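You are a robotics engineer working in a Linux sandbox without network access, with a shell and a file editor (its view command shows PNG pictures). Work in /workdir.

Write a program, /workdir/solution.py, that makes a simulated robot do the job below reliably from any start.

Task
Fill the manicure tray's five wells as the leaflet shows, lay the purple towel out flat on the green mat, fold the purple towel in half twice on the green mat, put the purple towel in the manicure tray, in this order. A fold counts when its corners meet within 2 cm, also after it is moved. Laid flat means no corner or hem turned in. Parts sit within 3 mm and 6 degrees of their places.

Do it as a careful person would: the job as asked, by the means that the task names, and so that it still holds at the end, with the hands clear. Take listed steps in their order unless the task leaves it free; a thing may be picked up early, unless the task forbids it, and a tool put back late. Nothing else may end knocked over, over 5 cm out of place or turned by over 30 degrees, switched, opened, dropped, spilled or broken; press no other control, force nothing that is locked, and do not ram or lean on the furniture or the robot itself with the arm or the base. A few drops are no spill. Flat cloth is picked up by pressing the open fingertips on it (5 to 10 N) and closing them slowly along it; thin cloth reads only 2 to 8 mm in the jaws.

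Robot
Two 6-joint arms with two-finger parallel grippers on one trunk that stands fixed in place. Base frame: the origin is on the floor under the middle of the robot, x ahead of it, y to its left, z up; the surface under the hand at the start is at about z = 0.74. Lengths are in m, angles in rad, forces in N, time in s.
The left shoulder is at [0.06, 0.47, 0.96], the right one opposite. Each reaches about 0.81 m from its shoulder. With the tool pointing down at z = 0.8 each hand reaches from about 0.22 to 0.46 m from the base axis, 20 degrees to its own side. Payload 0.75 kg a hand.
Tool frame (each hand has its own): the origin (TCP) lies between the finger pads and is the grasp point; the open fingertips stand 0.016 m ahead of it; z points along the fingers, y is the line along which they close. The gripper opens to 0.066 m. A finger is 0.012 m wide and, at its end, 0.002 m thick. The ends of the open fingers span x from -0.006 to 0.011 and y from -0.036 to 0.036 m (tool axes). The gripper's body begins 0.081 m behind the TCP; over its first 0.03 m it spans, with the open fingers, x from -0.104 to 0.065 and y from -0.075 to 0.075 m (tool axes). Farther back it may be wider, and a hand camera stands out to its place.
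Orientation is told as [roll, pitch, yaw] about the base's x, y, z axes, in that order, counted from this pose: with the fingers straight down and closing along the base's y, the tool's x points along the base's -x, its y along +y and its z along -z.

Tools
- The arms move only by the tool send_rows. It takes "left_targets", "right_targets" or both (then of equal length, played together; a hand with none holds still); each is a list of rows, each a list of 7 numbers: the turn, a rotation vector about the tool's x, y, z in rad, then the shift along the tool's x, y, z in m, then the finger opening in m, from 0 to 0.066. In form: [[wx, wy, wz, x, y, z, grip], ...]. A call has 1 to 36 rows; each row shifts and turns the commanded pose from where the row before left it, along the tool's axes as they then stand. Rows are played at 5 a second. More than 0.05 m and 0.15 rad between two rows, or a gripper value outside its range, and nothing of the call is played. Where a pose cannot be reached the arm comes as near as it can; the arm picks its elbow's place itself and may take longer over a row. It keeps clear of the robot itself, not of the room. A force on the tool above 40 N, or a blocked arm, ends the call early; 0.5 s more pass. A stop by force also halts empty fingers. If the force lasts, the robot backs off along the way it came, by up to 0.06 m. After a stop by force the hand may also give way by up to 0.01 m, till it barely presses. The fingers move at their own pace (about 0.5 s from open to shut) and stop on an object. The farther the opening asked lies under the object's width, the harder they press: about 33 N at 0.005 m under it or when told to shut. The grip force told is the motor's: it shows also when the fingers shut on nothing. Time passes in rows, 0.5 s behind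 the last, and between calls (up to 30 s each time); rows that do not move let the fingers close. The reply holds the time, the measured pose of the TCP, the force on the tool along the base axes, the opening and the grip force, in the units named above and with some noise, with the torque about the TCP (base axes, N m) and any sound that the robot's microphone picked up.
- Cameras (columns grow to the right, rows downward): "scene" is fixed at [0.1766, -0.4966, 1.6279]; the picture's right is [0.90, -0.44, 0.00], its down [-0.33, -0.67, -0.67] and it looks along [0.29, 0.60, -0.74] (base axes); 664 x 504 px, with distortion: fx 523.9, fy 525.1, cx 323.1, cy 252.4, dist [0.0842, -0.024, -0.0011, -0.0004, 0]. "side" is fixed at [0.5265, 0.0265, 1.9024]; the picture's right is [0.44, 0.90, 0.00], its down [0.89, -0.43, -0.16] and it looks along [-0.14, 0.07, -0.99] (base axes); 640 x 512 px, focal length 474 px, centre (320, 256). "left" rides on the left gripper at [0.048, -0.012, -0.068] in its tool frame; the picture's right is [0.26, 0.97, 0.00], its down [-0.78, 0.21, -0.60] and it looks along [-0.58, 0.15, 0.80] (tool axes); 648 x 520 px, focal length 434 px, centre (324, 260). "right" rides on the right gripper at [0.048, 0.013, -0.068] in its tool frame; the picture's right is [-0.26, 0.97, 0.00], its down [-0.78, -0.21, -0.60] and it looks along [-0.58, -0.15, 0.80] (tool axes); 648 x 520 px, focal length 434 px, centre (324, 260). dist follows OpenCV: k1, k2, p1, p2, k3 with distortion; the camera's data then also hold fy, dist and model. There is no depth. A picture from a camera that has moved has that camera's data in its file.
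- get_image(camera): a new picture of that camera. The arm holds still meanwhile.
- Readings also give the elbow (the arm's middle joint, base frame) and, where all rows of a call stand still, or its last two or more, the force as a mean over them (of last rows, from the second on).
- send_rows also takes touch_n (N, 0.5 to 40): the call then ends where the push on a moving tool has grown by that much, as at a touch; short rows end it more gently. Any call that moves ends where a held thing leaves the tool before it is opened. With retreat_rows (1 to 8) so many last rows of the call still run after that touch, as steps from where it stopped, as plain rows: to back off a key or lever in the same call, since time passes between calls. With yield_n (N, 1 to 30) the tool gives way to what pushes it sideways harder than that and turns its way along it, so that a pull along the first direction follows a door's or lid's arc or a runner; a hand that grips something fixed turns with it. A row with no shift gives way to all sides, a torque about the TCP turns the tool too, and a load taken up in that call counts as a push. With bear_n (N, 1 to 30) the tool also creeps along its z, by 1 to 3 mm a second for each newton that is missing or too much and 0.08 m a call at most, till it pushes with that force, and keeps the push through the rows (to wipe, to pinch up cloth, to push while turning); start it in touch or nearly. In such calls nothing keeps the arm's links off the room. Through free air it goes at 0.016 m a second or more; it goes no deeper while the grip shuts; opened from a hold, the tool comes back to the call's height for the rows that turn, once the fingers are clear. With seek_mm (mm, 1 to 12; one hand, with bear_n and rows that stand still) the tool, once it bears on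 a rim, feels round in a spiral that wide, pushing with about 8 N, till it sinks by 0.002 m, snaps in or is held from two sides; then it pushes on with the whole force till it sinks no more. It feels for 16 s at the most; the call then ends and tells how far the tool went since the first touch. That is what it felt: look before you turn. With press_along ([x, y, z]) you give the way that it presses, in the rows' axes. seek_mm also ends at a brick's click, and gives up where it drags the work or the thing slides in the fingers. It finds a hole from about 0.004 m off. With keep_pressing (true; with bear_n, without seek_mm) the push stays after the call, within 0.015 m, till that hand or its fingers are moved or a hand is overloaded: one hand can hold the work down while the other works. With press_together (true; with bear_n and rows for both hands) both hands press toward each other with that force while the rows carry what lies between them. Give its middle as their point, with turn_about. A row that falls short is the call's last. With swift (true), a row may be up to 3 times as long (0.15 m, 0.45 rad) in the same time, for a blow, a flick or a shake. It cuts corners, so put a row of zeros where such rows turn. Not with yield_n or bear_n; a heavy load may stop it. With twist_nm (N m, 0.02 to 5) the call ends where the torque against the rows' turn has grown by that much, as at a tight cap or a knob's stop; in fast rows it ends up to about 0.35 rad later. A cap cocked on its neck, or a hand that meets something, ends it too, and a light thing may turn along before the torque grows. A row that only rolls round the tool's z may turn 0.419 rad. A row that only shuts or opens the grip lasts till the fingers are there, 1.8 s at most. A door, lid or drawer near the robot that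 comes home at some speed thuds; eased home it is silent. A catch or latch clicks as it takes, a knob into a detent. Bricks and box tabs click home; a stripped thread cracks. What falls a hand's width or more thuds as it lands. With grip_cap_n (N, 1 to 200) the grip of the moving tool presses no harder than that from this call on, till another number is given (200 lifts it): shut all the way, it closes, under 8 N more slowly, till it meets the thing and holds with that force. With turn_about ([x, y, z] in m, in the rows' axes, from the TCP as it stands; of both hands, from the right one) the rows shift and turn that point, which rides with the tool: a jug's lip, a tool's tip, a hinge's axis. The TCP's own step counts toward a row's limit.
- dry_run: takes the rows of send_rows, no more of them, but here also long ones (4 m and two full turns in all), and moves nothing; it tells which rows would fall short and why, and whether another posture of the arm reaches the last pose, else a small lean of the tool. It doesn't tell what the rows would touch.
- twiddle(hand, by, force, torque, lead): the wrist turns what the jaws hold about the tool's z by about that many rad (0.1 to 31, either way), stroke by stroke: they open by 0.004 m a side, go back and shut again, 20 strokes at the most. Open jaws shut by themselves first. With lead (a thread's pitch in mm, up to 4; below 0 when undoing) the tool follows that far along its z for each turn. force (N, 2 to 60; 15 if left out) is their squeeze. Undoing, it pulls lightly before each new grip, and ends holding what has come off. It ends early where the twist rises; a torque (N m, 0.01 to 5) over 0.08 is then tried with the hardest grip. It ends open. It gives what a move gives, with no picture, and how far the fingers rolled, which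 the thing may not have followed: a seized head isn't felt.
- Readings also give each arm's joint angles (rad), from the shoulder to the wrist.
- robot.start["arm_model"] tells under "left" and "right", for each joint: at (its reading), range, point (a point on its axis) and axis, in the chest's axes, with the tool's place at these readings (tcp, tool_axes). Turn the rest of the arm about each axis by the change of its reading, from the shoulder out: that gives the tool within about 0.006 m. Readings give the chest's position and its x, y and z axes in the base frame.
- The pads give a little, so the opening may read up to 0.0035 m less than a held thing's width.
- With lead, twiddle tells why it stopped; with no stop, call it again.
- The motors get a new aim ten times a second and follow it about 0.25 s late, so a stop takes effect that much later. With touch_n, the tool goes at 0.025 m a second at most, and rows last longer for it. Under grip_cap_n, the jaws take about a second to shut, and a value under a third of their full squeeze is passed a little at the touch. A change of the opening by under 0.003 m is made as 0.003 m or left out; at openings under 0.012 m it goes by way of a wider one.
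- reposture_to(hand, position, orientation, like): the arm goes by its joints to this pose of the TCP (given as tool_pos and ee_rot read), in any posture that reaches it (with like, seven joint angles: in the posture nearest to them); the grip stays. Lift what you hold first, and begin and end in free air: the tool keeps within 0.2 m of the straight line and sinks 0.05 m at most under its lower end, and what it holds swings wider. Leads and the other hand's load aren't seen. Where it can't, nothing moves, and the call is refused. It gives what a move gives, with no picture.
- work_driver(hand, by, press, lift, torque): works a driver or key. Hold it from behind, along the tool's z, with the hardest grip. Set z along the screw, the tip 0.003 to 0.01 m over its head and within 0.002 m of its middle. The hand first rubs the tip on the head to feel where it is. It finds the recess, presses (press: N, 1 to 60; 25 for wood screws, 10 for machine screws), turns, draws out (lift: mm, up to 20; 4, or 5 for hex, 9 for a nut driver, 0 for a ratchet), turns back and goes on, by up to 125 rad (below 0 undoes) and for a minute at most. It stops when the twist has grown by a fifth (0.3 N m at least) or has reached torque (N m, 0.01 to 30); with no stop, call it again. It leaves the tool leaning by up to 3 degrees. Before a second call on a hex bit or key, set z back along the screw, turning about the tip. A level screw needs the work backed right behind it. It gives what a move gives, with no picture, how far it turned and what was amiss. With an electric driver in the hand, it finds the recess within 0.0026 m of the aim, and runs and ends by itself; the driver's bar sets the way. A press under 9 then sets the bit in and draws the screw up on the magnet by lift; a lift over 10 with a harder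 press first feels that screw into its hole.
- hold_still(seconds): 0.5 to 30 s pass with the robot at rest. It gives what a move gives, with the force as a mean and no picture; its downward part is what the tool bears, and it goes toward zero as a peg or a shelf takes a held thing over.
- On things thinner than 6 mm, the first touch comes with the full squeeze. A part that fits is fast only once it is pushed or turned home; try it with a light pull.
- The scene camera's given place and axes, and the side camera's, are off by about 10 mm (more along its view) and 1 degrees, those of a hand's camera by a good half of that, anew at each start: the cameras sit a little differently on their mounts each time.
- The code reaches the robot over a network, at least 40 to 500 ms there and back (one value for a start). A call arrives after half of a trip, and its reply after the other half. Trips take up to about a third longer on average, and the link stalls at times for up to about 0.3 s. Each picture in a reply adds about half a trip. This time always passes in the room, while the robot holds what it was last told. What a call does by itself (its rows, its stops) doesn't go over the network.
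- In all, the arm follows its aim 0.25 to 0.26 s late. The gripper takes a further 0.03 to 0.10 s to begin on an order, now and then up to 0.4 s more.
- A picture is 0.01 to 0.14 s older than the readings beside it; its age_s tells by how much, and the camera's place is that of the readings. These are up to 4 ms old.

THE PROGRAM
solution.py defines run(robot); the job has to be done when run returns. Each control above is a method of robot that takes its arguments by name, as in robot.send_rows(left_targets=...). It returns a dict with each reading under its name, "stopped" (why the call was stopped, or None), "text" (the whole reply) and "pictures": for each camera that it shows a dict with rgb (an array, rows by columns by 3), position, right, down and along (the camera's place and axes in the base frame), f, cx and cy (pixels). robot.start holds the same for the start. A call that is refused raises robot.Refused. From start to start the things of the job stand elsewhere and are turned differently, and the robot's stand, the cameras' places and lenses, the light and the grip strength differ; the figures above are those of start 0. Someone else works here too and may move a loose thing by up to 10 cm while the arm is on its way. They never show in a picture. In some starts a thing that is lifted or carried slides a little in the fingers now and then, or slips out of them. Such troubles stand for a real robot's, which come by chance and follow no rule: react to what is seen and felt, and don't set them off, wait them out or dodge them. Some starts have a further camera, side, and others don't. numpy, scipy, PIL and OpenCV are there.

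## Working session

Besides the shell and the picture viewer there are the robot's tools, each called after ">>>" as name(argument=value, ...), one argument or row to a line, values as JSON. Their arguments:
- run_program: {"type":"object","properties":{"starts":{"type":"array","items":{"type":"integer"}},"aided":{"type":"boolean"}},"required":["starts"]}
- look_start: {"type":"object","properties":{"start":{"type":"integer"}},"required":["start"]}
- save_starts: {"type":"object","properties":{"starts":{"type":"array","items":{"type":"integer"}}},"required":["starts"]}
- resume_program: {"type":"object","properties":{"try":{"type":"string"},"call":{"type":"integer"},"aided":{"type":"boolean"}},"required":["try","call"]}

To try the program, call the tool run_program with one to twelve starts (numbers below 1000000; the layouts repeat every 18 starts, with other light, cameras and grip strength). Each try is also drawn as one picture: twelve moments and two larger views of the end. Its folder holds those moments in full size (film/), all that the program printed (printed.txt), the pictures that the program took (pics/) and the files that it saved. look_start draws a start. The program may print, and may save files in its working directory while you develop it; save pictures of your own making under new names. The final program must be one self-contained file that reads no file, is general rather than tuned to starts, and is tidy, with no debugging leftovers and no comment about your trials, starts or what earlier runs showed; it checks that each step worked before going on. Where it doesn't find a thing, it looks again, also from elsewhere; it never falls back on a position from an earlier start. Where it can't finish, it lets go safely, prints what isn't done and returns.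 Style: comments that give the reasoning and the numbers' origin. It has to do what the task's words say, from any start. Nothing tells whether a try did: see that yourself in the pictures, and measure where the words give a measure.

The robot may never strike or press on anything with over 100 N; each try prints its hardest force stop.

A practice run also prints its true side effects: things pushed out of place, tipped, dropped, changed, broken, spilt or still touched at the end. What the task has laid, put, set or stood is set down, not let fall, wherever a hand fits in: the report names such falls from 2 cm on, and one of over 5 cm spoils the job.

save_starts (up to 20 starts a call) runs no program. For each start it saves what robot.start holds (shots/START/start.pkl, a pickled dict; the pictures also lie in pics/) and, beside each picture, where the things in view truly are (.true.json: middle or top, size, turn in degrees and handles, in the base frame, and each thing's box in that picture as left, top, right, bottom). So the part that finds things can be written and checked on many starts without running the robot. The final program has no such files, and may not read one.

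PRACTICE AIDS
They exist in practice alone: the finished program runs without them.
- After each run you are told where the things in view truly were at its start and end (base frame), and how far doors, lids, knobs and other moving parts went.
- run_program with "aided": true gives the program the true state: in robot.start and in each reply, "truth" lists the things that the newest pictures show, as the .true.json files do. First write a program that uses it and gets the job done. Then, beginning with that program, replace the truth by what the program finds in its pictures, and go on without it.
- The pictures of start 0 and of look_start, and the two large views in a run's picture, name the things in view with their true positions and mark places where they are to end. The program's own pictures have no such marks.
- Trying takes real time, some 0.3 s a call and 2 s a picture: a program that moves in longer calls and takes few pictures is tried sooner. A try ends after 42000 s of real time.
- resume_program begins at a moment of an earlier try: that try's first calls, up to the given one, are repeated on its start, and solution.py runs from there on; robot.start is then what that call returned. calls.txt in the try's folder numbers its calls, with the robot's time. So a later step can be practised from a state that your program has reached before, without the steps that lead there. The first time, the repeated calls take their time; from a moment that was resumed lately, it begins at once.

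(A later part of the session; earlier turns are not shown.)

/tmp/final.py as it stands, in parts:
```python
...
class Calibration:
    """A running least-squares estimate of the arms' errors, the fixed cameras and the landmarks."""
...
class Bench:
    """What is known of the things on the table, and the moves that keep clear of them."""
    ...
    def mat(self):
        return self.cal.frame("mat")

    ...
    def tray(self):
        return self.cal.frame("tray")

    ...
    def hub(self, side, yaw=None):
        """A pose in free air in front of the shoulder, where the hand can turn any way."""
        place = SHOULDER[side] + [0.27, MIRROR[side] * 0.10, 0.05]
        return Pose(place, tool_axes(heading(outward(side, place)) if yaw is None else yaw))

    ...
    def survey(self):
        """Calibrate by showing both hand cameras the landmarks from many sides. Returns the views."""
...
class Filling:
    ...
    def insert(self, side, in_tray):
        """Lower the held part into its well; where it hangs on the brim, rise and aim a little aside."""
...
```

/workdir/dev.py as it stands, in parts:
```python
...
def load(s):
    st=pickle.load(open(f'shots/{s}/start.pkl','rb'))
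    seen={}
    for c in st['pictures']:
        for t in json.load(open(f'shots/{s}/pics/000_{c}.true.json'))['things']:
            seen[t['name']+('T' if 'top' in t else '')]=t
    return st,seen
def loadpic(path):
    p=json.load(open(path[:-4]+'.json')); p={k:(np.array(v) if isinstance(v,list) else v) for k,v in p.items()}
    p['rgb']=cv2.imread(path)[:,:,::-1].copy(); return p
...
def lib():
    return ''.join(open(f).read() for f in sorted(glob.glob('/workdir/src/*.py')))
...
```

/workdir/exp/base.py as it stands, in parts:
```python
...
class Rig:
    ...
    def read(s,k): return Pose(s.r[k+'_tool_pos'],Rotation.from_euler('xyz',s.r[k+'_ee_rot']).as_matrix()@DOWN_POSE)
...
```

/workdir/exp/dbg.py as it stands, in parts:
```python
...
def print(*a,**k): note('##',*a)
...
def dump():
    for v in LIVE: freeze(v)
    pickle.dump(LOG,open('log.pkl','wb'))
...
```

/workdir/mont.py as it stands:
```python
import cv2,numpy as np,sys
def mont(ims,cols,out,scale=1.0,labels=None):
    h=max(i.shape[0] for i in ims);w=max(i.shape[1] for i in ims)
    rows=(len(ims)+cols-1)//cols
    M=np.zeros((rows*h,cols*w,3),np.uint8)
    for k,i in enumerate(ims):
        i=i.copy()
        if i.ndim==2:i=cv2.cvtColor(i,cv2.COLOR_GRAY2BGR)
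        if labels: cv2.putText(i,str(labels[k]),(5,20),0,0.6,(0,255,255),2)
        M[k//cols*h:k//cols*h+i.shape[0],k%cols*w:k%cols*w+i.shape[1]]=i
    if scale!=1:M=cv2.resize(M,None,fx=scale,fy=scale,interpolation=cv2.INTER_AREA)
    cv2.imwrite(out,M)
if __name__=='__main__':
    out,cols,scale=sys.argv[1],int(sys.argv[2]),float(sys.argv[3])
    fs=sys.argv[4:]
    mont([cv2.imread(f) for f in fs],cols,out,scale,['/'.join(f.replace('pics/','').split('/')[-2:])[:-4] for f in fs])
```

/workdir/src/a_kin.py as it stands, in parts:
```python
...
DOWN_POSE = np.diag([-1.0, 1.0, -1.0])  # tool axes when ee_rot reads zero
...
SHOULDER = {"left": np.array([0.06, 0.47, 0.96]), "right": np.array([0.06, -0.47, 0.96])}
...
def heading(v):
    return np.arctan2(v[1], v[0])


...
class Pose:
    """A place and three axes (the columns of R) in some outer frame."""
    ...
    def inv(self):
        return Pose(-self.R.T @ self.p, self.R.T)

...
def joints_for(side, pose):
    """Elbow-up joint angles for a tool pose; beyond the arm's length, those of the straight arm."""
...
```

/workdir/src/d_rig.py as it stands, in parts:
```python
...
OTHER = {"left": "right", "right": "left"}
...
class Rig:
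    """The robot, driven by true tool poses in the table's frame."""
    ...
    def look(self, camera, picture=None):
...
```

```bash
cd /workdir && sed -n 70,116p src/d_rig.py; sed -n 156,204p src/d_rig.py; sed -n 150,278p src/f_bench.py; sed -n 1,75p src/b_view.py; cat dev.py
```

```text
        self.aim = dict(self.command)                          # where each tool is meant to be
        self.trim = {side: np.zeros(6) for side in SHOULDER}   # extra command that overcomes friction
        self.grip = {side: OPEN for side in SHOULDER}
        self.adrift = set(SHOULDER)                            # arms whose command is only guessed
        self.gains = {}

    # ---- sensing ----

    def tool(self, side):
        return self.cal.true_tool(side, read_pose(self.reply, side), read_joints(self.reply, side))

    def width(self, side):
        return self.reply[side + "_width"]

    def look(self, camera, picture=None):
        picture = picture or self.robot.get_image(camera=camera)["pictures"][camera]
        view = View(camera, picture, self.gains.get(camera))
        self.gains[camera] = view.gains
        if camera in SHOULDER:
            view.joints = read_joints(self.reply, camera)
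            self.hide_fingers(view, self.width(camera))
        view.pose, view.tray = self.cal.camera_pose(view), self.cal.frame("tray")
        for side in SHOULDER.keys() - {camera}:
            self._hide_arm(view, side)
        return view

    def hide_fingers(self, view, width):
        for sign in (-1, 1):
            for i in range(4):
                corners = view.project(finger_corners(FINGER[i:i + 2], width, sign), self.cal.mount[view.camera])
                view.hidden |= grown(hull_mask(view.shape, corners), 3 if i == 0 else 8)

    def _hide_arm(self, view, side):
        tool = self.tool(side)
        joints = joint_frames(side, read_joints(self.reply, side))[0]
        cube = box_points([-0.045] * 3, [0.045] * 3, 1)
        solids = [tool.outer(box_points(low, high, 1)) for low, high in HAND_BOXES]
        solids += [tool.outer(finger_corners(FINGER, self.width(side), sign)) for sign in (-1, 1)]
        solids += [np.vstack([cube + joints[i], cube + joints[i + 1]]) for i in (1, 2)]
        mask = np.zeros(view.shape, bool)
        for solid in solids:
            if view.pose.inner(solid)[:, 2].min() > 0.03:
                mask |= hull_mask(view.shape, view.project(solid))
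        view.hidden |= grown(mask, 3)

    # ---- moving ----


    def _play(self, rows, options):
        for first in range(0, len(next(iter(rows.values()))), 36):   # a call takes 36 rows at the most
            targets = {side + "_targets": np.array(part[first:first + 36], float).tolist() for side, part in rows.items()}
            self.reply = self.robot.send_rows(**targets, **options)
            self.grip.update({side: targets[side + "_targets"][-1][6] for side in rows})
            if self.reply["stopped"] or any("out of reach" in key for key in self.reply):   # the call ended early
                lack = max(norm(self.miss(side)[3:]) for side in rows)
                for side in rows:
                    self.command[side], self.aim[side] = read_pose(self.reply, side), self.tool(side)
                    self.trim[side][:] = 0
                    self.adrift.add(side)
                if self.reply["stopped"] or lack > 0.05:
                    raise Setback(f"a move ended early: {self.reply['stopped'] or 'it led out of reach'}")
                return

    def move(self, side, pose, step=0.03, **options):
        self.follow({side: [pose]}, step, **options)

    def refresh_command(self, side, spare=0.004):
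        """Make the commanded pose known by naming it outright, with that much of the arm's stretch to spare."""
        pose = within_reach(side, drawn_in(side, self.command[side], spare))
        with contextlib.suppress(self.robot.Refused):   # the guess is good to a centimetre, which the trim makes up for
            self.reply = self.robot.reposture_to(
                hand=side, position=pose.p.tolist(), like=np.insert(joints_for(side, pose), 2, 0.0).tolist(),
                orientation=Rotation.from_matrix(pose.R @ DOWN_POSE).as_euler("xyz").tolist())
            self.command[side] = read_pose(self.reply, side) if self.reply["stopped"] else pose
            self.adrift = self.adrift | {side} if self.reply["stopped"] else self.adrift - {side}

    def miss(self, side):
        """The twist from where the tool is to where it is meant to be."""
        return self.tool(side).twist_to(self.aim[side])

    def retrim(self, side, gain=0.85):
        """Lean the command against the soft joints' lag, for the moves that follow."""
        limit = np.r_[[0.06] * 3, [0.025] * 3]
        self.trim[side] = np.clip(self.trim[side] + gain * self.miss(side), -limit, limit)

    def creep(self, goals, shares, step=0.02):
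        """Go straight to the goals in stages, and trim after each.

        Friction holds a joint back by the same amount as long as it keeps its direction,
        so what one stage measures is right for the next.
        """
        starts = dict(self.aim)
        for share in shares:
            self.follow({side: [starts[side].blend(goal, share)] for side, goal in goals.items()}, step)
            for side in goals:
                self.retrim(side)
        The hand leans outward by as much more than `lean` as it takes to get there. It keeps
        away from the other hand, if that one's pose is given as `other`.
        """
        window = unit([-0.4, -0.1 * MIRROR[side], 0.9])
        bearing = heading(outward(side, target))
        for extra in np.arange(0, 1.0, 0.07):
            for twist in (0.0, 0.3, -0.3):
                R = tool_axes(yaw + twist, lean + extra, bearing)
                tool = Pose(target - R @ (window * distance + self.cal.told_mount[side].p), R)
                if (tool.p[0] > 0.2 and self.allows(side, tool, 0.02) and self.room(side, tool) > 0.035
                        and (other is None or self.apart(side, tool, other) > 0.07)):
                    return tool
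        return None

    def fixed_views(self, pictures=None):
        """Pictures of the fixed cameras, leaving out one that is dazzled."""
        views = [self.rig.look(camera, pictures and pictures[camera]) for camera in self.rig.fixed_cameras]
        return [view for view in views if np.median(view.value) < 0.93 and view.paint("green").any()]

    def clutter(self, view):
        """Where the parts are in a view, with a margin."""
        poses = {**self.places, **{part: self.rig.tool(side) @ held for side, (part, held) in self.loads.items()}}
        mask = np.zeros(view.shape, bool)
        for part, pose in poses.items():
            points = pose.outer(part.skin + 0.005 * unit((part.skin - UP * part.height / 2) / [1, 1, 3]))
            if view.pose.inner(points)[:, 2].min() > 0.01:
                mask |= hull_mask(view.shape, view.project(points))
        return grown(mask, 5)

    def mark(self, view, slack=0.02, landmarks=tuple(LANDMARKS)):
        clutter = self.clutter(view)
        for landmark in landmarks:
            mark_landmark(view, landmark, self.cal.frame(landmark), slack, clutter)

    def find_landmarks_roughly(self):
        pictures = self.rig.robot.start["pictures"]
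        views = [self.rig.look(side, pictures[side]) for side in SHOULDER] + self.fixed_views(pictures)
        for yaw in (0.0, 0.8, -0.8, None):
            found = {landmark: search_landmark(views, landmark) for landmark in LANDMARKS}
            if all(place is not None for place in found.values()):
                for landmark, place in found.items():
                    self.cal.put(landmark, place)
                return
            if yaw is not None:
                self.rig.follow({side: [self.hub(side, yaw * MIRROR[side])] for side in SHOULDER}, rest=1)
                views += [self.rig.look(side) for side in SHOULDER] + self.fixed_views()
        raise Setback("the mat or the tray is nowhere to be seen")

    def survey(self):
        """Calibrate by showing both hand cameras the landmarks from many sides. Returns the views."""
        self.find_landmarks_roughly()
        half = LANDMARKS["mat"] / 2
        middle, tray = self.mat.p, self.tray.p
        near_left, far_left, near_right, far_right = (self.mat.outer(half * [x, y, 0]) for y in (1, -1) for x in (-1, 1))
        # (target, yaw, distance, lean): the yaws and leans vary so that each wrist joint's error shows.
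        tour = {"left": [(tray, 1.1, 0.36, 0), (tray, 0.1, 0.40, 0), (tray, 0.0, 0.36, 0.5), (far_left, -0.6, 0.36, 0.3),
                         (middle, -1.2, 0.50, 0.2), (tray, -1.3, 0.34, 0.2), (near_left, -2.3, 0.32, 0),
                         (near_left, -0.6, 0.33, 0), (near_left, 1.2, 0.36, 0)],
                "right": [(middle, 1.2, 0.48, 0.2), (far_right, 0.6, 0.36, 0.3), (near_right, 2.3, 0.30, 0),
                          (far_right, 2.0, 0.36, 0.3), (near_right, 0.9, 0.42, 0.4), (near_right, 0.3, 0.32, 0),
                          (far_right, -0.7, 0.36, 0.3), (near_right, -1.0, 0.34, 0), (near_right, 1.5, 0.38, 0)]}
        views = []
        for stop in range(len(tour["left"])):
            goals = {side: self.viewpoint(side, *tour[side][stop]) or self.hub(side) for side in SHOULDER}
            self.travel(goals, rest=1)
            views += [self.rig.look(side) for side in SHOULDER]
            if stop in (2, 5):
                views += self.fixed_views()
        for side in SHOULDER:
            own = [view for view in views if view.camera == side]
            for view in own:   # so far the fingers were masked where they are told to be
                view.hidden[:] = False
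            self.cal.mount[side] = fit_camera_mount(own, self.cal.told_mount[side])
            for view in own:
                self.rig.hide_fingers(view, OPEN)
        for view in views:
            self.mark(view, 0.08, ["mat"])
        self.cal.adjust(views, [80, 60, 40, 25, 15, 8, 5, 3], learn=False)
        self.find_tray(views)
        for view in views:
            self.mark(view, 0.05)
        self.cal.adjust(views, [80, 60, 40, 25, 15, 8, 5, 3, 2, 1.5, 1.5])
        return views

    def find_tray(self, views):
        place = search_landmark(views, "tray")
        if place is None:
            raise Setback("the tray is nowhere to be seen")
        self.cal.put("tray", turn_wells_forward(views, place))

    def tray_in_place(self, views):
        votes = [tray_votes(view, self.tray, self.clutter(view)) for view in views]
        return sum(np.sum(~vote) for vote in votes) < 30 + 0.08 * sum(map(len, votes))

    def register(self, views):
        """Refine the poses of fresh views by the landmarks' edges. Tells whether the tray is where it was."""
        in_place = self.tray_in_place(views)
        for view in views:
            self.mark(view, landmarks=LANDMARKS if in_place else ["mat"])
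        self.cal.loosen("tray", [0.001, 0.001, 0.004])   # it is light, and a part going in may nudge it
        self.cal.adjust(views, [12, 6, 3, 2, 1.5])
        return in_place

    def sweep(self):
        """Registered pictures of the whole workplace from several sides; follows the tray if it has moved."""
        views = []
        for spot_left, spot_right, yaw in (((0.1, 0.42), (-0.05, -0.05), 0.5), ((-0.12, 0.45), (-0.1, -0.35), -0.4),
                                           ((-0.08, 0.15), (0.0, -0.35), 1.2), ((0.05, 0.42), (-0.1, -0.3), 0.1)):
            self.travel({side: self.viewpoint(side, self.mat.outer([*spot, 0]), yaw * MIRROR[side], 0.4) or self.hub(side)
                         for side, spot in (("left", spot_left), ("right", spot_right)) if side not in self.loads}, rest=1)
            views += [self.rig.look(side) for side in SHOULDER if side not in self.loads]
        views += self.fixed_views()
        if not self.register(views):
            self.find_tray(views)
            for view in views:
                self.mark(view, 0.05)
                view.tray = self.tray
            self.cal.adjust(views, [40, 25, 15, 8, 5, 3, 2, 1.5])
        return views

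    def find_heap(self, views):
        """Note where the towel is: in the places that look purple from all sides."""
        spots = Grid(*WORK_AREA, 0.01).xy.reshape(-1, 2)
        masks = [ndimage.binary_fill_holes(view.paint("purple")) for view in views]
        inside = []
        for z in TABLE_Z + np.arange(0.005, 0.1, 0.01):
            spots = spots[painted_share(views, masks, at_height(spots, z), 3) > 0.85]
            inside += list(at_height(spots, z))
        self.heap = cKDTree(inside) if inside else None


# ======================================================================================
# Pictures
# ======================================================================================

# Hue (middle, half width; degrees) and saturation range of each paint after white balance,
# measured in pictures of the things.
PAINTS = {
    "green": (152, 32, 0.19, 0.60),
    "purple": (268, 24, 0.18, 0.80),
    "wood": (35, 14, 0.27, 0.69),
    "orange": (36, 12, 0.62, 1.00),
    "mint": (135, 45, 0.045, 0.16),
    "blue": (209, 14, 0.36, 1.00),
    "red": (355, 11, 0.52, 1.00),
    "pink": (338, 16, 0.19, 0.52),
}


def sample(image, pixels):
    """Bilinear values of an image at [..., (column, row)]."""
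    pixels = np.asarray(pixels, float)
    where = [pixels[..., 1].ravel(), pixels[..., 0].ravel()]
    planes = [image] if image.ndim == 2 else np.moveaxis(image, 2, 0)
    values = [ndimage.map_coordinates(plane, where, output=float, order=1, mode="nearest") for plane in planes]
    return np.stack(values, -1).reshape(pixels.shape[:-1] + image.shape[2:])


def disc(radius):
    return cv2.getStructuringElement(cv2.MORPH_ELLIPSE, (2 * radius + 1, 2 * radius + 1))


def grown(mask, radius):
    return cv2.dilate(mask.astype(np.uint8), disc(radius)) > 0


def shrunk(mask, radius):
    return cv2.erode(mask.astype(np.uint8), disc(radius)) > 0


def blobs(mask, least=1):
    """The connected patches of a mask, largest first."""
    _, labels, stats, _ = cv2.connectedComponentsWithStats(mask.astype(np.uint8))
    areas = stats[1:, cv2.CC_STAT_AREA]
    return [labels == i + 1 for i in np.argsort(-areas)[:16] if areas[i] >= least]


def outlines(mask, smooth=2.0):
    """Each outer contour of a mask as smoothed points with their outward normals."""
    found = []
    for contour in cv2.findContours(mask.astype(np.uint8), cv2.RETR_EXTERNAL, cv2.CHAIN_APPROX_NONE)[0]:
        if len(contour) >= 12:
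            points = ndimage.gaussian_filter1d(contour[:, 0].astype(float), smooth, axis=0, mode="wrap")
            found.append((points, left_of(unit(np.roll(points, -1, 0) - np.roll(points, 1, 0)))))
    return found


def white_gains(rgb, guess):
    """Channel gains that make the grey table and walls neutral; `guess` if too little of them shows."""
    def grey(gains, spread):
        return usable & (np.ptp(shares * gains, axis=1) < spread)

    pixels = rgb[::4, ::4].reshape(-1, 3).astype(np.float32) + 0.5
    shares = pixels / pixels.mean(1, keepdims=True)
    # Casts run from a lamp's yellow to a camera's strong cyan. They hardly touch the share
    # of green, which rules out the mat and the towel.
    usable = (pixels.mean(1) > 75) & (pixels.max(1) < 250) & (np.abs(shares[:, 1] - 1.01) < 0.07)
    if guess is None:
        guess = max(np.linspace([0.88, 1.0, 1.16], [1.5, 0.94, 0.78], 20), key=lambda gains: grey(gains, 0.12).sum())
    gains = guess
    for spread in (0.2, 0.12):
        if grey(gains, spread).mean() < 0.06:
            return guess
        gains = 1 / np.median(shares[grey(gains, spread)], axis=0)
import json,pickle,cv2,numpy as np
from mont import mont
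def load(s):
    st=pickle.load(open(f'shots/{s}/start.pkl','rb'))
    seen={}
    for c in st['pictures']:
        for t in json.load(open(f'shots/{s}/pics/000_{c}.true.json'))['things']:
            seen[t['name']+('T' if 'top' in t else '')]=t
    return st,seen
def loadpic(path):
    p=json.load(open(path[:-4]+'.json')); p={k:(np.array(v) if isinstance(v,list) else v) for k,v in p.items()}
    p['rgb']=cv2.imread(path)[:,:,::-1].copy(); return p
def proj(p,P):
    R=np.array([p['right'],p['down'],p['along']]); X=(np.array(P)-p['position'])@R.T
    x=X[:,:2]/X[:,2:]
    if 'dist' in p:
        k1,k2,p1,p2,k3=p['dist']; r2=(x**2).sum(1,keepdims=True)
        x=x*(1+k1*r2+k2*r2**2)
    return x*[p['f'],p.get('fy',p['f'])]+[p['cx'],p['cy']],X[:,2]
def rect(c,size,yaw,z,n=40):
    a=np.radians(yaw);R=np.array([[np.cos(a),-np.sin(a)],[np.sin(a),np.cos(a)]])
    C=np.array([[1,1],[1,-1],[-1,-1],[-1,1],[1,1]])*np.array(size[:2])/2@R.T+c[:2]
    P=np.vstack([np.linspace(C[i],C[i+1],n) for i in range(4)])
    return np.c_[P,np.full(len(P),z)]
import glob,os
def lib():
    return ''.join(open(f).read() for f in sorted(glob.glob('/workdir/src/*.py')))
def views_of(run,G):
    L=pickle.load(open(f'/workdir/runs/{run}/log.pkl','rb'))
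    class A:
        log=L
        def __len__(s):return len(L)
        def __getitem__(s,i):
            e=L[i];p=dict(e['pic']);p['rgb']=cv2.imdecode(p['rgb'],1)
            v=G['View'](e['cam'],p,e['gains']);v.pose=G['Pose'](*e['pose']);v.hidden=np.unpackbits(e['hidden'])[:v.shape[0]*v.shape[1]].reshape(v.shape)>0
            v.joints=e["joints"];x=e["x"][e["slot"]["tray"]];v.tray=G["Pose"]([x[0],x[1],.74],G["turn_z"](x[2]));v.e=e;v.bgr=p['rgb'][:,:,::-1].copy();v.idx=i;return v
    return A()
def dots(im,P,c=(0,0,255),r=1):
    for q in np.reshape(P,(-1,2)): cv2.circle(im,tuple(np.clip(np.round(q),-1e4,1e4).astype(int).tolist()),r,c,-1)
    return im
```

```bash
cd /workdir && cat > exp/replay.py <<'EOF'
from dev import *
import time,sys
exec(lib())
np.set_printoptions(precision=3,suppress=True,linewidth=200)
class Replay:
    class Refused(Exception): pass
    def __init__(s,run):
        s.files=sorted(glob.glob(f'runs/{run}/pics/*.png'),key=lambda f:int(os.path.basename(f).split('_')[0]))
        s.cam=[os.path.basename(f)[:-4].split('_')[1] for f in s.files]
        st,_=load(0);s.mount=Calibration(st).told_mount
        s.r={k:v for k,v in st.items() if k!='pictures'};s.r['stopped']=None
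        n=sum(os.path.basename(f).startswith('000_') for f in s.files)
        s.meta=[json.load(open(f[:-4]+'.json')) for f in s.files]
        for i in range(n): s.state(i)
        s.start=dict(s.r,pictures={s.cam[i]:loadpic(s.files[i]) for i in range(n)});s.i=n
    def tool(s,i):
        m=s.meta[i];R=Rotation.from_matrix(np.array([m['right'],m['down'],m['along']]).T).as_matrix()
        return Pose(np.array(m['position']),R)@s.mount[s.cam[i]].inv()
    def set(s,k,t):
        s.r[k+'_tool_pos']=t.p;s.r[k+'_ee_rot']=Rotation.from_matrix(t.R@DOWN_POSE).as_euler('xyz');s.r[k+'_joint angles']=np.insert(joints_for(k,t),2,0)
    def state(s,i):
        if s.cam[i] in SHOULDER: s.set(s.cam[i],s.tool(i))
    def get_image(s,camera):
        assert s.cam[s.i]==camera,(s.i,s.cam[s.i],camera)
        s.state(s.i)
        if camera=='left' and s.cam[min(s.i+1,len(s.cam)-1)]=='right' and s.pair: s.state(s.i+1)
        s.i+=1;return {'pictures':{camera:loadpic(s.files[s.i-1])}}
    pair=True
def setup(run):
    rb=Replay(run);rig=Rig(rb);rig.reply=rb.r;B=Bench(rig);B.travel=lambda *a,**k:None;B.viewpoint=lambda *a,**k:None;rig.follow=B.travel
    f=f'/tmp/cal_{run}.pkl'
    if os.path.exists(f):
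        rig.cal.x,rig.cal.cov,m,rig.gains,rb.i=pickle.load(open(f,'rb'));rig.cal.mount={k:Pose(*v) for k,v in m.items()}
    else:
        B.survey();pickle.dump((rig.cal.x,rig.cal.cov,{k:(v.p,v.R) for k,v in rig.cal.mount.items()},rig.gains,rb.i),open(f,'wb'))
    rb.pair=False
    def view(i,hub=True):
        rb.i=i
        if hub and rb.cam[i] in SHOULDER: rb.set(OTHER[rb.cam[i]],B.hub(OTHER[rb.cam[i]]))
        return rig.look(rb.cam[i])
    return rb,rig,B,view
EOF
cat > exp/z0.py <<'EOF'
exec(open('exp/replay.py').read())
for s in os.environ['S'].split():
    t=time.time();rb,rig,B,view=setup('109_start'+s);print(s,B.mat.p,B.tray.p,np.degrees(heading(B.tray.R[:,0])),time.time()-t,flush=True)
EOF
export OMP_NUM_THREADS=1 OPENBLAS_NUM_THREADS=1
(S="1017 1020 1026 1021 1019 1016" python3 - < exp/z0.py > /tmp/z0a.txt 2>&1 &) ; (S="1027 1022 1018 1023 1024 1025" python3 - < exp/z0.py > /tmp/z0b.txt 2>&1 &); cat src/h_cloth.py
```

```text
# ======================================================================================
# Seeing and holding cloth
# ======================================================================================

TOWEL = np.array([0.293, 0.396])             # width and length, measured on the flat towel
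LAYER = 0.006                                # the height that each loose layer of it takes up
NIP = np.array([FINGER_MIDDLE, 0.0, TIP])    # where cloth leaves the jaws, in the tool's frame
BITE = 0.03                                  # how far inside a hem the inner fingertip comes down
HELD = 0.012                                 # most of that slides out again; this much stays in the jaws
NO_CLOTH = 0.0012                            # one layer reads 2.4 mm or more, empty jaws under 0.5 mm
RIDGE = 0.036                                # the breadth of cloth that is gathered into a ridge
PLAINNESS = (0.24, 0.2, 0.16)                # a corner's score: wrinkles stay under the first, and few pass the last

# A way to take hold: what speaks against it, the line along which the jaws close, their opening,
# and the tool's poses with open and with shut jaws.
Pinch = collections.namedtuple("Pinch", "cost across opening wide shut")
NO_PINCH = Pinch(np.inf, *[None] * 4)


def crossing(point, way, other_point, other_way):
    return point + way * ((other_point - point) @ left_of(other_way)) / (way @ left_of(other_way))


def give(side, tool):
    """How much too deep a command must be to press with about 10 N. The farther an arm reaches, the softer it is."""
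    return np.interp(norm((tool.p - SHOULDER[side])[:2]), [0.3, 0.7], [0.002, 0.013])


def colour_steps(view, start, end, z, offsets):
    """How sharply the colour changes across each of some parallel lines (NaN where a line is not seen).

    The lines lie 1 mm apart, at `offsets` to the left of start-end. The weave averages out along them.
    """
    lines = np.linspace(start, end, 16)[:, None] + offsets[:, None] * left_of(unit(end - start))
    pixels = view.project(at_height(lines, z))
    profile = np.log(sample(view.rgb, pixels) + 0.02).mean(axis=0)
    steps = np.abs(ndimage.correlate1d(profile, [-0.5, -0.5, 0, 0.5, 0.5], axis=0, mode="nearest")).max(axis=1)
    return np.where(view.shows(pixels).all(axis=0), steps, np.nan)


def disc_share(mask, radius):
    """How much of a disc round each cell the mask fills."""
    return cv2.filter2D(mask.astype(np.float32), -1, disc(radius) / disc(radius).sum())


def blueness(view, pixels):
    """Even in the shade and in the ground's glow the cloth has more blue than green; mat and wood have less."""
    return ndimage.gaussian_filter(sample(view.rgb, pixels) @ [0.0, -1.05, 1.0], 1.0)


def wedge_scores(view, patch):
    """For each cell of a level patch, how plainly two hems start there that run about along its rows and columns."""
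    pixels = view.project(patch)
    image = np.log(sample(view.rgb, pixels) + 0.02).astype(np.float32)
    size, starts = image.shape[:2], []
    for angle in np.r_[-30:31:6, 60:121:6]:
        turned = cv2.getRotationMatrix2D((size[0] / 2, size[1] / 2), float(angle), 1)
        rows = cv2.blur(cv2.warpAffine(image, turned, size, borderMode=cv2.BORDER_REPLICATE), (7, 1))
        steps = np.abs(ndimage.gaussian_filter1d(rows, 1.0, axis=0, order=1)).max(axis=2)
        # Only the crests of narrow steps count, since the shading on a curved layer is broad. The weave gives 0.003.
        edges = np.maximum(ndimage.white_tophat(steps, size=(9, 1)) - 0.003, 0)
        edges = ndimage.maximum_filter1d(edges * (steps > 0.99 * ndimage.maximum_filter1d(steps, 3, axis=0)), 3, axis=0)
        edges /= edges + 0.008   # so a faint hem on cloth counts nearly as much as a plain one on the mat
        ahead, behind = (np.min([np.roll(edges, -cell, axis=1) for cell in cells], axis=0)
                         for cells in ((2, 7, 12, 17), (-6, -10)))
        starts.append(cv2.warpAffine(ahead - behind, turned, size, flags=cv2.WARP_INVERSE_MAP | cv2.INTER_LINEAR))
    purple = ndimage.gaussian_filter(sample(view.paint("purple").view(np.uint8), pixels), 1.0) > 0.5
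    cloth = shrunk(grown(purple | (blueness(view, pixels) > 0), 6), 6)   # closes the dark slits between the layers
    cloth, shown = ndimage.binary_fill_holes(cloth), view.shows(pixels)
    wedges = np.reshape(starts, (2, -1, *size)).max(axis=1).min(axis=0).clip(0) * (grown(cloth, 4) & shrunk(shown, 4))
    # A corner that barely peeps out has no hems to speak of, but it leaves less than half of a small disc purple.
    share = disc_share(cloth, 6)
    tips = 7 * (0.48 - share) * (cloth & shrunk(shown, 8) & (share > 0.15))
    return np.maximum(wedges, ndimage.maximum_filter(tips, 3))


def find_corners(views, frame):
    """The corners of stacked layers and how plainly each shows, in a frame whose x and y run about along their hems."""
    grid = Grid((-0.04, -0.04), (0.07, 0.07), 0.0005)
    heights = np.arange(MAT_Z + 0.001 - frame.p[2], 0.022, 0.0015)
    places = np.vstack([at_height(grid.xy[4:-30:2, 4:-30:2].reshape(-1, 2), z) for z in heights])
    eyes, scores = [frame.inner(view.pose.p) for view in views], []
    for view, eye in zip(views, eyes):
        wedges = ndimage.gaussian_filter(wedge_scores(view, frame.outer(at_height(grid.xy, 0.0))), 1.0)
        scores.append(sample(wedges, grid.cells(eye + (places - eye) * eye[2] / (eye[2] - places[:, 2:]))))
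    scores, found, plainness = np.array(scores), [], []
    while True:
        joint = [0.4, 0.6] @ np.sort(scores, axis=0)[:2]   # a corner must show in all views, or plainly in all but one
        if joint.max() < min(PLAINNESS):
            break
        found.append(places[joint.argmax()])
        plainness.append(joint.max())
        offsets = places - found[-1]
        scores[:, norm(offsets * [1, 1, 0.8]) < 0.005] = 0
        for ray, score in zip(found[-1] - eyes, scores):
            aside = (offsets - ray * offsets[:, 2:] / ray[2])[:, :2]
            # What lies on the same ray is accounted for now, and what lies under this layer cannot be seen.
            score[(norm(aside) < 0.003) | ((aside.min(axis=1) > -0.001) & (offsets[:, 2] < -LAYER))] = 0
    return np.reshape(found, (-1, 3)), np.array(plainness)


def ground_corners(views, frame, ground):
    """The corners, in that frame, of the patch of ground that no view shows bare.

    One is the bottom layer's. There are more where a layer that overhangs it droops to the ground.
    """
    spots = Grid((-0.025, -0.025), (0.055, 0.055), 0.0005).xy
    floor = frame.p[2] - 3 * LAYER
    points, votes = at_height(frame.outer(at_height(spots, 0.0)), floor + 0.0015), []
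    for view in views:
        pixels, rays = view.project(points), view.pose.p - points
        # A ray that has left the compartment by the time it is as high as the brim is cut off by it.
        clear = np.abs(ground(points + rays * 0.016 / rays[..., 2:])[..., 2] - floor) < 0.003
        votes.append((view.shows(pixels) & shrunk(clear, 4)) * np.sign(blueness(view, pixels)))
    patches = blobs(grown(shrunk((np.min(votes, axis=0) >= 0) & (np.max(votes, axis=0) > 0), 2), 2), 1000)
    covered = ndimage.binary_fill_holes(patches[0]) if patches else np.zeros(spots.shape[:2], bool)
    # A square corner fills a quarter of a disc round it, and a straight hem a half.
    share = disc_share(covered, 8)
    inward = unit(np.stack(np.gradient(ndimage.gaussian_filter(share, 1.0)), axis=-1))
    share = np.where(covered & (spots.max(axis=-1) < 0.03), share, 1.0)
    tips = (share == ndimage.minimum_filter(share, 17)) & (share < 0.43) & (inward.min(axis=-1) > 0.15)
    return spots[tips] - 0.0007   # blur rounds them off by that much


class Footprint:
    """The ground that the towel covers: the places that look purple in every view that shows them."""

    def __init__(self, views, z=MAT_Z + LAYER / 2):
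        self.views, self.z, self.grid = views, z, Grid(*WORK_AREA, 0.002)
        masks = [ndimage.binary_fill_holes(view.paint("purple")) for view in views]
        purple = painted_share(views, masks, at_height(self.grid.xy, z), 1) > 0.8
        patches = blobs(grown(shrunk(grown(purple, 3), 4), 1), 1000)   # closes slits and drops slivers
        if not patches:
            raise Setback("the towel is not to be seen there")
        self.mask = ndimage.binary_fill_holes(patches[0])
        self.area = self.mask.sum() * self.grid.cell ** 2
        self.middle = self.grid.xy[self.mask].mean(axis=0)
        self.outline = self.grid.points(outlines(self.mask, 1.0)[0][0])

    def rim(self):
        """Spots all round, a little outside the outline."""
        return self.grid.points(outlines(grown(self.mask, 5))[0][0][::12])

    def corners(self, reach=14):
        """The outline's pointed places as (point, direction into the cloth, angle), sharpest first."""
        ring = self.outline
        before, after = (unit(np.roll(ring, shift, axis=0) - ring) for shift in (reach, -reach))
        inward = unit(before + after)
        convex = self.covers(ring + 0.008 * inward)
        angles = np.where(convex, np.arccos(np.clip((before * after).sum(axis=1), -1, 1)), np.pi)
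        peaks = np.flatnonzero((angles == ndimage.minimum_filter1d(angles, reach + 1, mode="wrap")) & (angles < 2.7))
        return [(ring[i], inward[i], angles[i]) for i in sorted(peaks, key=angles.__getitem__)]

    def corner_near(self, corner, *ways):
        """Where two sides of the outline meet that run from about `corner` in about these directions."""
        for _ in range(3):
            sides = []
            for way in ways:
                along, aside = (self.outline - corner) @ way, (self.outline - corner) @ left_of(way)
                # The tip itself is left out, since it may be rounded or stand up.
                near = (along > 0.018) & (along < 0.07) & (np.abs(aside) < np.minimum(0.8 * along, 0.04))
                slope, start = np.polyfit(along[near], aside[near], 1) if near.sum() > 10 else (0.0, 0.0)
                sides += [corner + start * left_of(way), way + np.clip(slope, -0.4, 0.4) * left_of(way)]
            corner = crossing(*sides)
        return corner

    def quad(self):
        """The corners of a four-sided outline, anticlockwise from the near right one."""
        box = cv2.boxPoints(cv2.minAreaRect(self.outline.astype(np.float32))).astype(float)
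        box = box[np.argsort([heading(corner - box.mean(axis=0)) for corner in box])]
        return np.array([self.corner_near(box[i], unit(box[i - 1] - box[i]), unit(box[i - 3] - box[i])) for i in range(4)])

    def oblong(self, size, play):
        """The corners, once the outline is found to be a rectangle of this size with no more than `play` sticking out."""
        corners = self.quad()
        excess = np.sort(norm(corners - np.roll(corners, -1, axis=0))) - np.repeat(size, 2)
        # The bend of a fold may take up 3 cm of a side.
        if excess.min() < -0.032 or max(excess.max(), np.abs(hull_gap(self.outline, corners)).max()) > play:
            raise Setback("it does not lie neatly folded")
        return corners

    def covers(self, points):
        return sample(self.mask.view(np.uint8), self.grid.cells(points)) > 0.5

    def hem_share(self, start, end):
        """Along how much (0 to 1) of the line between two points an edge is to be seen."""
        stops, offsets = np.linspace(start, end, 15)[1:-1], np.arange(-0.02, 0.02, 0.001)
        steps = np.array([colour_steps(view, a, b, self.z + LAYER, offsets).max() for view in self.views
                          for a, b in zip(stops, stops[1:])])
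        # Plain cloth gives steps of 0.03, a hem on the mat 0.3 and more, and one on cloth anything in between.
        return np.nansum(np.clip((steps - 0.03) / 0.06, 0, 1)) / max(1, np.isfinite(steps).sum())


class Hands:
    """Pinching, carrying and letting go of cloth. Places are those of the nip between the fingertips."""

    def __init__(self, bench):
        self.bench, self.rig = bench, bench.rig
        self.holding = {}   # side -> the hand's yaw less the heading of the finger that came down on the cloth
        self.blanks = {side: self.rig.look(side) for side in SHOULDER}
        for view in self.blanks.values():   # these only tell what a camera would see past the open fingers
            view.hidden[:] = False
            self.rig.hide_fingers(view, OPEN)

    def nip(self, side):
        return self.rig.aim[side].outer(NIP)

    def lean(self, side):
        """The level vector towards which, and by whose length, the fingers are swung from straight down."""
        fingers = self.rig.aim[side].R[:, 2]
        return unit(fingers[:2]) * np.arccos(np.clip(-fingers[2], -1, 1))

    def yaw(self, side):
        """Where the hand's camera would face if the fingers were swung straight down."""
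        swing = tool_axes(0.0, norm(self.lean(side)), heading(self.lean(side))) @ DOWN_POSE
        return heading(-swing.T @ self.rig.aim[side].R[:, 0])

    def pose_at(self, side, point, yaw, lean=(0.0, 0.0)):
        """The hand with its nip at a point, leaning as nearly as wanted as the arm's reach lets it."""
        way = outward(side, point)[:2]
        most = min(1.5, 0.78 + 4 * max(0.0, point[2] - MAT_Z - 0.01))   # more, and the hand's body would touch down
        for share in (1.0, 0.8, 0.6, 0.4, 0.2, 0.0):
            for extra in np.arange(0, 1.6, 0.04):
                swing = np.multiply(lean, share * np.clip(1.3 - extra, 0, 1)) + extra * way
                R = tool_axes(yaw, min(norm(swing), most), heading(swing))
                tool = Pose(point - R @ NIP, R)
                q = joints_for(side, tool)
                # The last joint turns against the yaw. If it seems to turn with it, it would have to pass its stop.
                if abs(MIRROR[side] * q[5] + wrap(yaw - heading(way))) < np.pi and self.bench.allows(side, tool, 0.01):
                    # A lean that is merely wished for must not straighten the wrist or come near anything.
                    if not share or (q[4] * np.cos(q[3]) > 0.3
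                                     and self.bench.gap(arm_points(side, tool), ground=False) > 0.015):
                        return tool
                    break
        raise Setback("the towel would have to go beyond the arm's reach")

    # ---- taking hold ----

    @staticmethod
    def astride(toe, across, R, opening, roll):
        """The tool with its outer fingertip at `toe`, rolled so that the inner one is the higher."""
        R = turn(-roll * at_height(left_of(across), 0.0)) @ R
        return Pose(toe + R[:, 1] * np.sign(R[:2, 1] @ across) * opening / 2 - R @ NIP, R)

    def pinch_plan(self, side, edge, inward, layers=1, slack=0.5, ending=None):
        """The best way to pinch an edge of the cloth.

        The jaws close along `inward`, or up to `slack` radians off it. The inner fingertip pins the
        cloth and stays put; the outer one slides along the ground and turns the hem up. `ending` is
        the heading that the inner finger is to get later, for which the wrist must have room.
        """
        def room(tool, width):
            allowed = self.bench.allows(side, tool, 0.008)
            return self.bench.room(side, tool, width, ["tray"], touching=True) if allowed else 0.0

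        bite, margin = BITE + 0.01 * min(layers - 1, 2), 0.006 + 0.002 * layers
        opening = bite + margin
        roll = 0.004 * (layers - 1) / opening   # pressed layers are 4 mm thick
        best = NO_PINCH
        for off in sorted(np.linspace(-slack, slack, 1 + 2 * int(np.ceil(slack / 0.13))), key=abs):
            across = towards(heading(inward) + off)
            pin = edge + inward * bite
            level = self.bench.ground([pin, pin - across * opening])[:, 2].max()
            bearing = heading(outward(side, pin)) - (0 if ending is None else wrap(ending - heading(inward)) / 2)
            yaw = bearing + wrap(heading(across) + np.pi / 2 - bearing, np.pi)
            for lean in np.arange(0, 0.8, 0.06) * np.sign(towards(yaw) @ outward(side, pin)[:2]):
                cost = abs(off) + 0.6 * lean ** 2
                if cost >= best.cost:
                    break
                R = tool_axes(yaw, lean, yaw)
                wide = self.astride(at_height(pin - across * opening, level), across, R, opening, roll)
                shut = self.astride(at_height(pin, level + min(0.6 * roll * opening, 0.003)), across, R, 0.0, 1.5 * roll)
                least = room(wide, opening) and min(room(wide, opening), room(shut, 0.0))
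                cost += 30 * max(0.0, 0.02 - least)
                if least > 0.004 and cost < best.cost:
                    best = Pinch(cost, across, opening, wide, shut)
        return best

    def ridge_plan(self, side, point, across):
        """A plan like that for gathering a ridge at a point, with both fingertips on the cloth."""
        bearing = heading(outward(side, point))
        yaw = bearing + wrap(heading(across) + np.pi / 2 - bearing, np.pi)
        for lean in np.arange(0.3, 0.8, 0.06):
            R = tool_axes(yaw, lean, yaw)
            tool = Pose(self.bench.ground(point) - R @ NIP, R)
            if self.bench.allows(side, tool, 0.008):
                return Pinch(0.6 * lean ** 2, across, RIDGE, tool, tool)
        return NO_PINCH

    def pinch(self, plans):
        """Carry out a pinch plan with each named hand, and lift the cloth a little."""
        rig = self.rig
        if any(plan is NO_PINCH for plan in plans.values()):
            raise Setback("that part of the towel is out of reach")
        _, across, openings, wide, shut = (dict(zip(plans, part)) for part in zip(*plans.values()))
        idle = {side: self.bench.hub(side) for side in SHOULDER.keys() - plans.keys() - self.holding.keys()}
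        if idle:
            self.bench.travel(idle)
        self.bench.travel({side: tool.shifted(UP * 0.09) for side, tool in wide.items()}, TABLE_Z + 0.16, grips=openings)
        rig.creep({side: tool.shifted(UP * 0.03) for side, tool in wide.items()}, [0.5, 1.0])
        heights = self.press_down(wide, 0.03)
        rig.follow({side: [shut[side].shifted(UP * heights[side])] for side in plans}, 0.002,
                   grips={side: 0.0 for side in plans}, rest=3, grip_cap_n=200)
        self.holding.update({side: wrap(self.yaw(side) - heading(across[side])) for side in plans})
        for side in plans:
            rig.trim[side][:] = 0
        rig.follow({side: [shut[side].shifted(UP * 0.045)] for side in plans}, 0.012)
        self.check_hold()

    def press_down(self, tools, height):
        """Lower the hands step by step from a height above these poses until they press. Returns the last heights."""
        gives = {side: give(side, tool) for side, tool in tools.items()}
        heights, going = dict.fromkeys(tools, height), list(tools)
        while going:
            heights.update({side: max(heights[side] - 1.4 * gives[side], -gives[side]) for side in going})
            self.rig.follow({side: [tools[side].shifted(UP * heights[side])] for side in going}, 0.008)
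            # Cloth that is thicker than was thought ends it early.
            going = [side for side in going if heights[side] > -gives[side] and self.rig.miss(side)[5] > -1.8 * gives[side]]
        return heights

    def check_hold(self):
        if any(self.rig.width(side) < NO_CLOTH for side in self.holding):
            raise Setback("the towel is not in the fingers")

    # ---- carrying ----

    def carry(self, paths, faces=None, leans=None, step=0.025, rest=0):
        """Take the nips through their lists of points.

        On the way each hand swings evenly to its lean, and turns until the finger that came
        down on the cloth is on the side that `faces` gives as a heading.
        """
        poses = {}
        for side, path in paths.items():
            line = np.vstack([self.nip(side), path])
            shares = np.linspace(0, 1, 1 + len(path) * max(1, 8 // len(path)))[1:]
            points = np.array([np.interp(shares, np.linspace(0, 1, len(line)), axis) for axis in line.T]).T
            # Counted from the arm's own direction, the yaw never passes through the wrist's stop.
            first = last = wrap(self.yaw(side) - heading(outward(side, line[0])))
            if faces:
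                last += wrap(faces[side] + self.holding[side] - heading(outward(side, line[-1])) - first)
            last = np.clip(last, -2.7, 2.7)
            lean, new_lean = self.lean(side), leans[side] if leans else 0.0
            poses[side] = [self.pose_at(side, point, heading(outward(side, point)) + first + share * (last - first),
                                        lean + share * (new_lean - lean)) for point, share in zip(points, shares)]
        self.rig.follow(poses, step, rest=rest)
        self.check_hold()

    def slide(self, side, start, end, height):
        """Press the open fingertips on a pile of cloth, which is then this high, and draw it along the mat."""
        rig = self.rig
        tools = [self.pose_at(side, at_height(point, MAT_Z + height), heading(start - end))
                 for point in np.linspace(start, end, 9)]
        self.bench.travel({side: tools[0].shifted(UP * 0.09), OTHER[side]: self.bench.hub(OTHER[side])}, TABLE_Z + 0.16)
        rig.creep({side: tools[0].shifted(UP * 0.03)}, [0.5, 1.0])
        self.press_down({side: tools[0]}, 0.03)
        rig.follow({side: [tool.shifted(-UP * give(side, tool)) for tool in tools[1:]]}, 0.015)
        rig.trim[side][:] = 0
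        rig.move(side, tools[-1].shifted(UP * 0.09))

    def settle(self, points):
        """Bring the nips the last few centimetres to their points, as exactly as may be."""
        for side in points:
            self.rig.retrim(side)
        self.rig.creep({side: self.pose_at(side, point, self.yaw(side), self.lean(side)) for side, point in points.items()},
                       [0.6, 1.0], 0.01)

    def let_go(self, backs):
        """Open the named hands and draw each away along its level direction, then up."""
        rig = self.rig
        rig.set_jaws({side: [min(OPEN, max(0.0, rig.width(side)) + 0.018)] for side in backs})
        for side in backs:
            self.holding.pop(side, None)
            rig.trim[side][5] = max(rig.trim[side][5], 0.0) + 0.008   # friction now works the other way
        rig.follow({side: [rig.aim[side].shifted(at_height(0.025 * back, z)) for z in (0.025, 0.09)]
                    for side, back in backs.items()}, 0.015)
        rig.set_jaws({side: [OPEN] for side in backs})

    # ---- looking ----

    def glance(self, spots, views, distance):
        """One more registered view by each free hand, from where it best shows the spots least seen so far."""
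        bench, spots = self.bench, at_height(spots, MAT_Z)
        need = 0.2 ** sum((view.shows(view.project(spots)) for view in views), np.zeros(len(spots)))
        free = [side for side in SHOULDER if side not in self.holding]
        free.sort(key=lambda side: norm(spots.mean(axis=0) - SHOULDER[side]))
        goals, lookers = {}, []
        for side in free:
            other = goals.get(OTHER[side], None if OTHER[side] in free else self.rig.aim[OTHER[side]])
            posts = (tool for tool in self._posts(side, spots, need / need.sum(), distance, views)
                     if other is None or bench.apart(side, tool, other) > 0.07)
            goals[side] = next(posts, None)
            lookers += [side] * bool(goals[side])
            goals[side] = goals[side] or bench.hub(side)
        bench.travel(goals, rest=1)
        fresh = [self.rig.look(side) for side in lookers]
        if fresh:
            bench.register(fresh)
        return fresh

    def close_posts(self, point, inward):
        """Hands and poses that see a corner of the cloth from near by, from outside and from well apart.

        The first three look down on it. The others, as far as there is room for them, look in under
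        the layers: about along each hem, and in between. A slope of 0.42 rad just clears the tray's brim.
        """
        def ray(off, slope):
            return at_height(np.cos(slope) * towards(heading(inward) + off), -np.sin(slope))

        rays = [ray(off, slope) for off in np.arange(-1.8, 1.9, 0.2) for slope in np.arange(0.42, 1.5, 0.12)]
        posts = []
        for off, slope in ((0.8, 1.02), (0.0, 1.14), (-1.0, 1.02), (-1.2, 0.42), (0.0, 0.42), (1.0, 0.42)):
            misses = norm(np.array(rays) - ray(off, slope))
            nearest = [rays[i] for i in np.argsort(misses) if (rays[i][2] < -0.65 if slope > 1 else misses[i] < 0.42)]
            found = next(((sight, post) for sight in nearest for post in self._posts_along(point, sight)), None)
            if found:
                rays = [other for other in rays if norm(other - found[0]) > 0.33]
                posts.append(found[1])
            elif slope > 1:
                raise Setback("its corners cannot be looked at")
        return posts

    def _posts_along(self, point, sight):
        """The hands and poses that see a point along a line of sight, the nearest and least rolled first."""
        bench, bearing = self.bench, heading(sight)
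        line = np.linspace(point, point - 0.17 * sight, 20)
        if bench.gap(line, ["tray"], ground=False) < 0.012 or bench.gap(line[-1:]) < 0.04:
            return
        # The window is the angle between that line and the fingers.
        for distance, roll, side, window in itertools.product(
                (0.17, 0.22), sorted(np.linspace(-2.4, 2.4, 13), key=abs), SHOULDER, (0.42, 0.68, 0.95)):
            R = turn(roll * sight) @ tool_axes(bearing, np.arccos(-sight[2]) - window, bearing)
            ahead = distance * unit([-np.tan(window), -0.1 * MIRROR[side], 1.0])
            R = turn(np.cross(R @ unit(ahead), sight)) @ R
            tool = Pose(point - R @ (ahead + self.rig.cal.mount[side].p), R)
            if bench.allows(side, tool, 0.02) and bench.room(side, tool) > 0.022:
                yield side, tool

    def _posts(self, side, spots, weights, distance, views):
        """Poses to look from, best first: steep, near, clear of the fingers, and soon got to."""
        blank, middle, posts = self.blanks[side], (spots.mean(axis=0) + weights @ spots) / 2, []
        for yaw in heading(outward(side, middle)) + np.arange(-2.5, 2.6, 0.5):
            for lean, more in ((-0.2, 0.0), (0.15, 0.08), (0.45, 0.0), (0.5, 0.15)):
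                tool = self.bench.viewpoint(side, middle, yaw, distance + more, lean)
                if tool is None or tool.p[1] * MIRROR[side] > -0.02:   # each hand keeps to its own side
                    continue
                camera = tool @ self.rig.cal.mount[side]
                if all(norm(camera.p - view.pose.p) > 0.25 * distance for view in views):
                    pixels, rays = blank.project(spots, camera), camera.p - spots
                    clear = np.all([blank.shows(pixels + [margin, 10], 20) for margin in (-15, 15)], axis=0)
                    worth = weights @ (clear * unit(rays)[:, 2] * np.sqrt(distance / norm(rays)))
                    posts.append((worth - 0.04 * norm(self.rig.aim[side].twist_to(tool)[:3]), tool))
        return [tool for _, tool in sorted(posts, key=lambda post: -post[0])]
```

```bash
cd /workdir && python3 - <<'EOF'
import cv2,glob,os,numpy as np
fs=sorted(glob.glob('runs/109_start1017/pics/*.png'))[-6:]
print([os.path.basename(f) for f in fs])
im=[cv2.resize(cv2.imread(f),None,fx=.7,fy=.7,interpolation=cv2.INTER_AREA) for f in fs]
cv2.imwrite('v/m.png',np.vstack([np.hstack(im[:3]),np.hstack(im[3:])]))
EOF
cat /tmp/z0?.txt
```

```text
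['313_left.png', '315_left.png', '317_left.png', '319_left.png', '321_left.png', '323_left.png']
```

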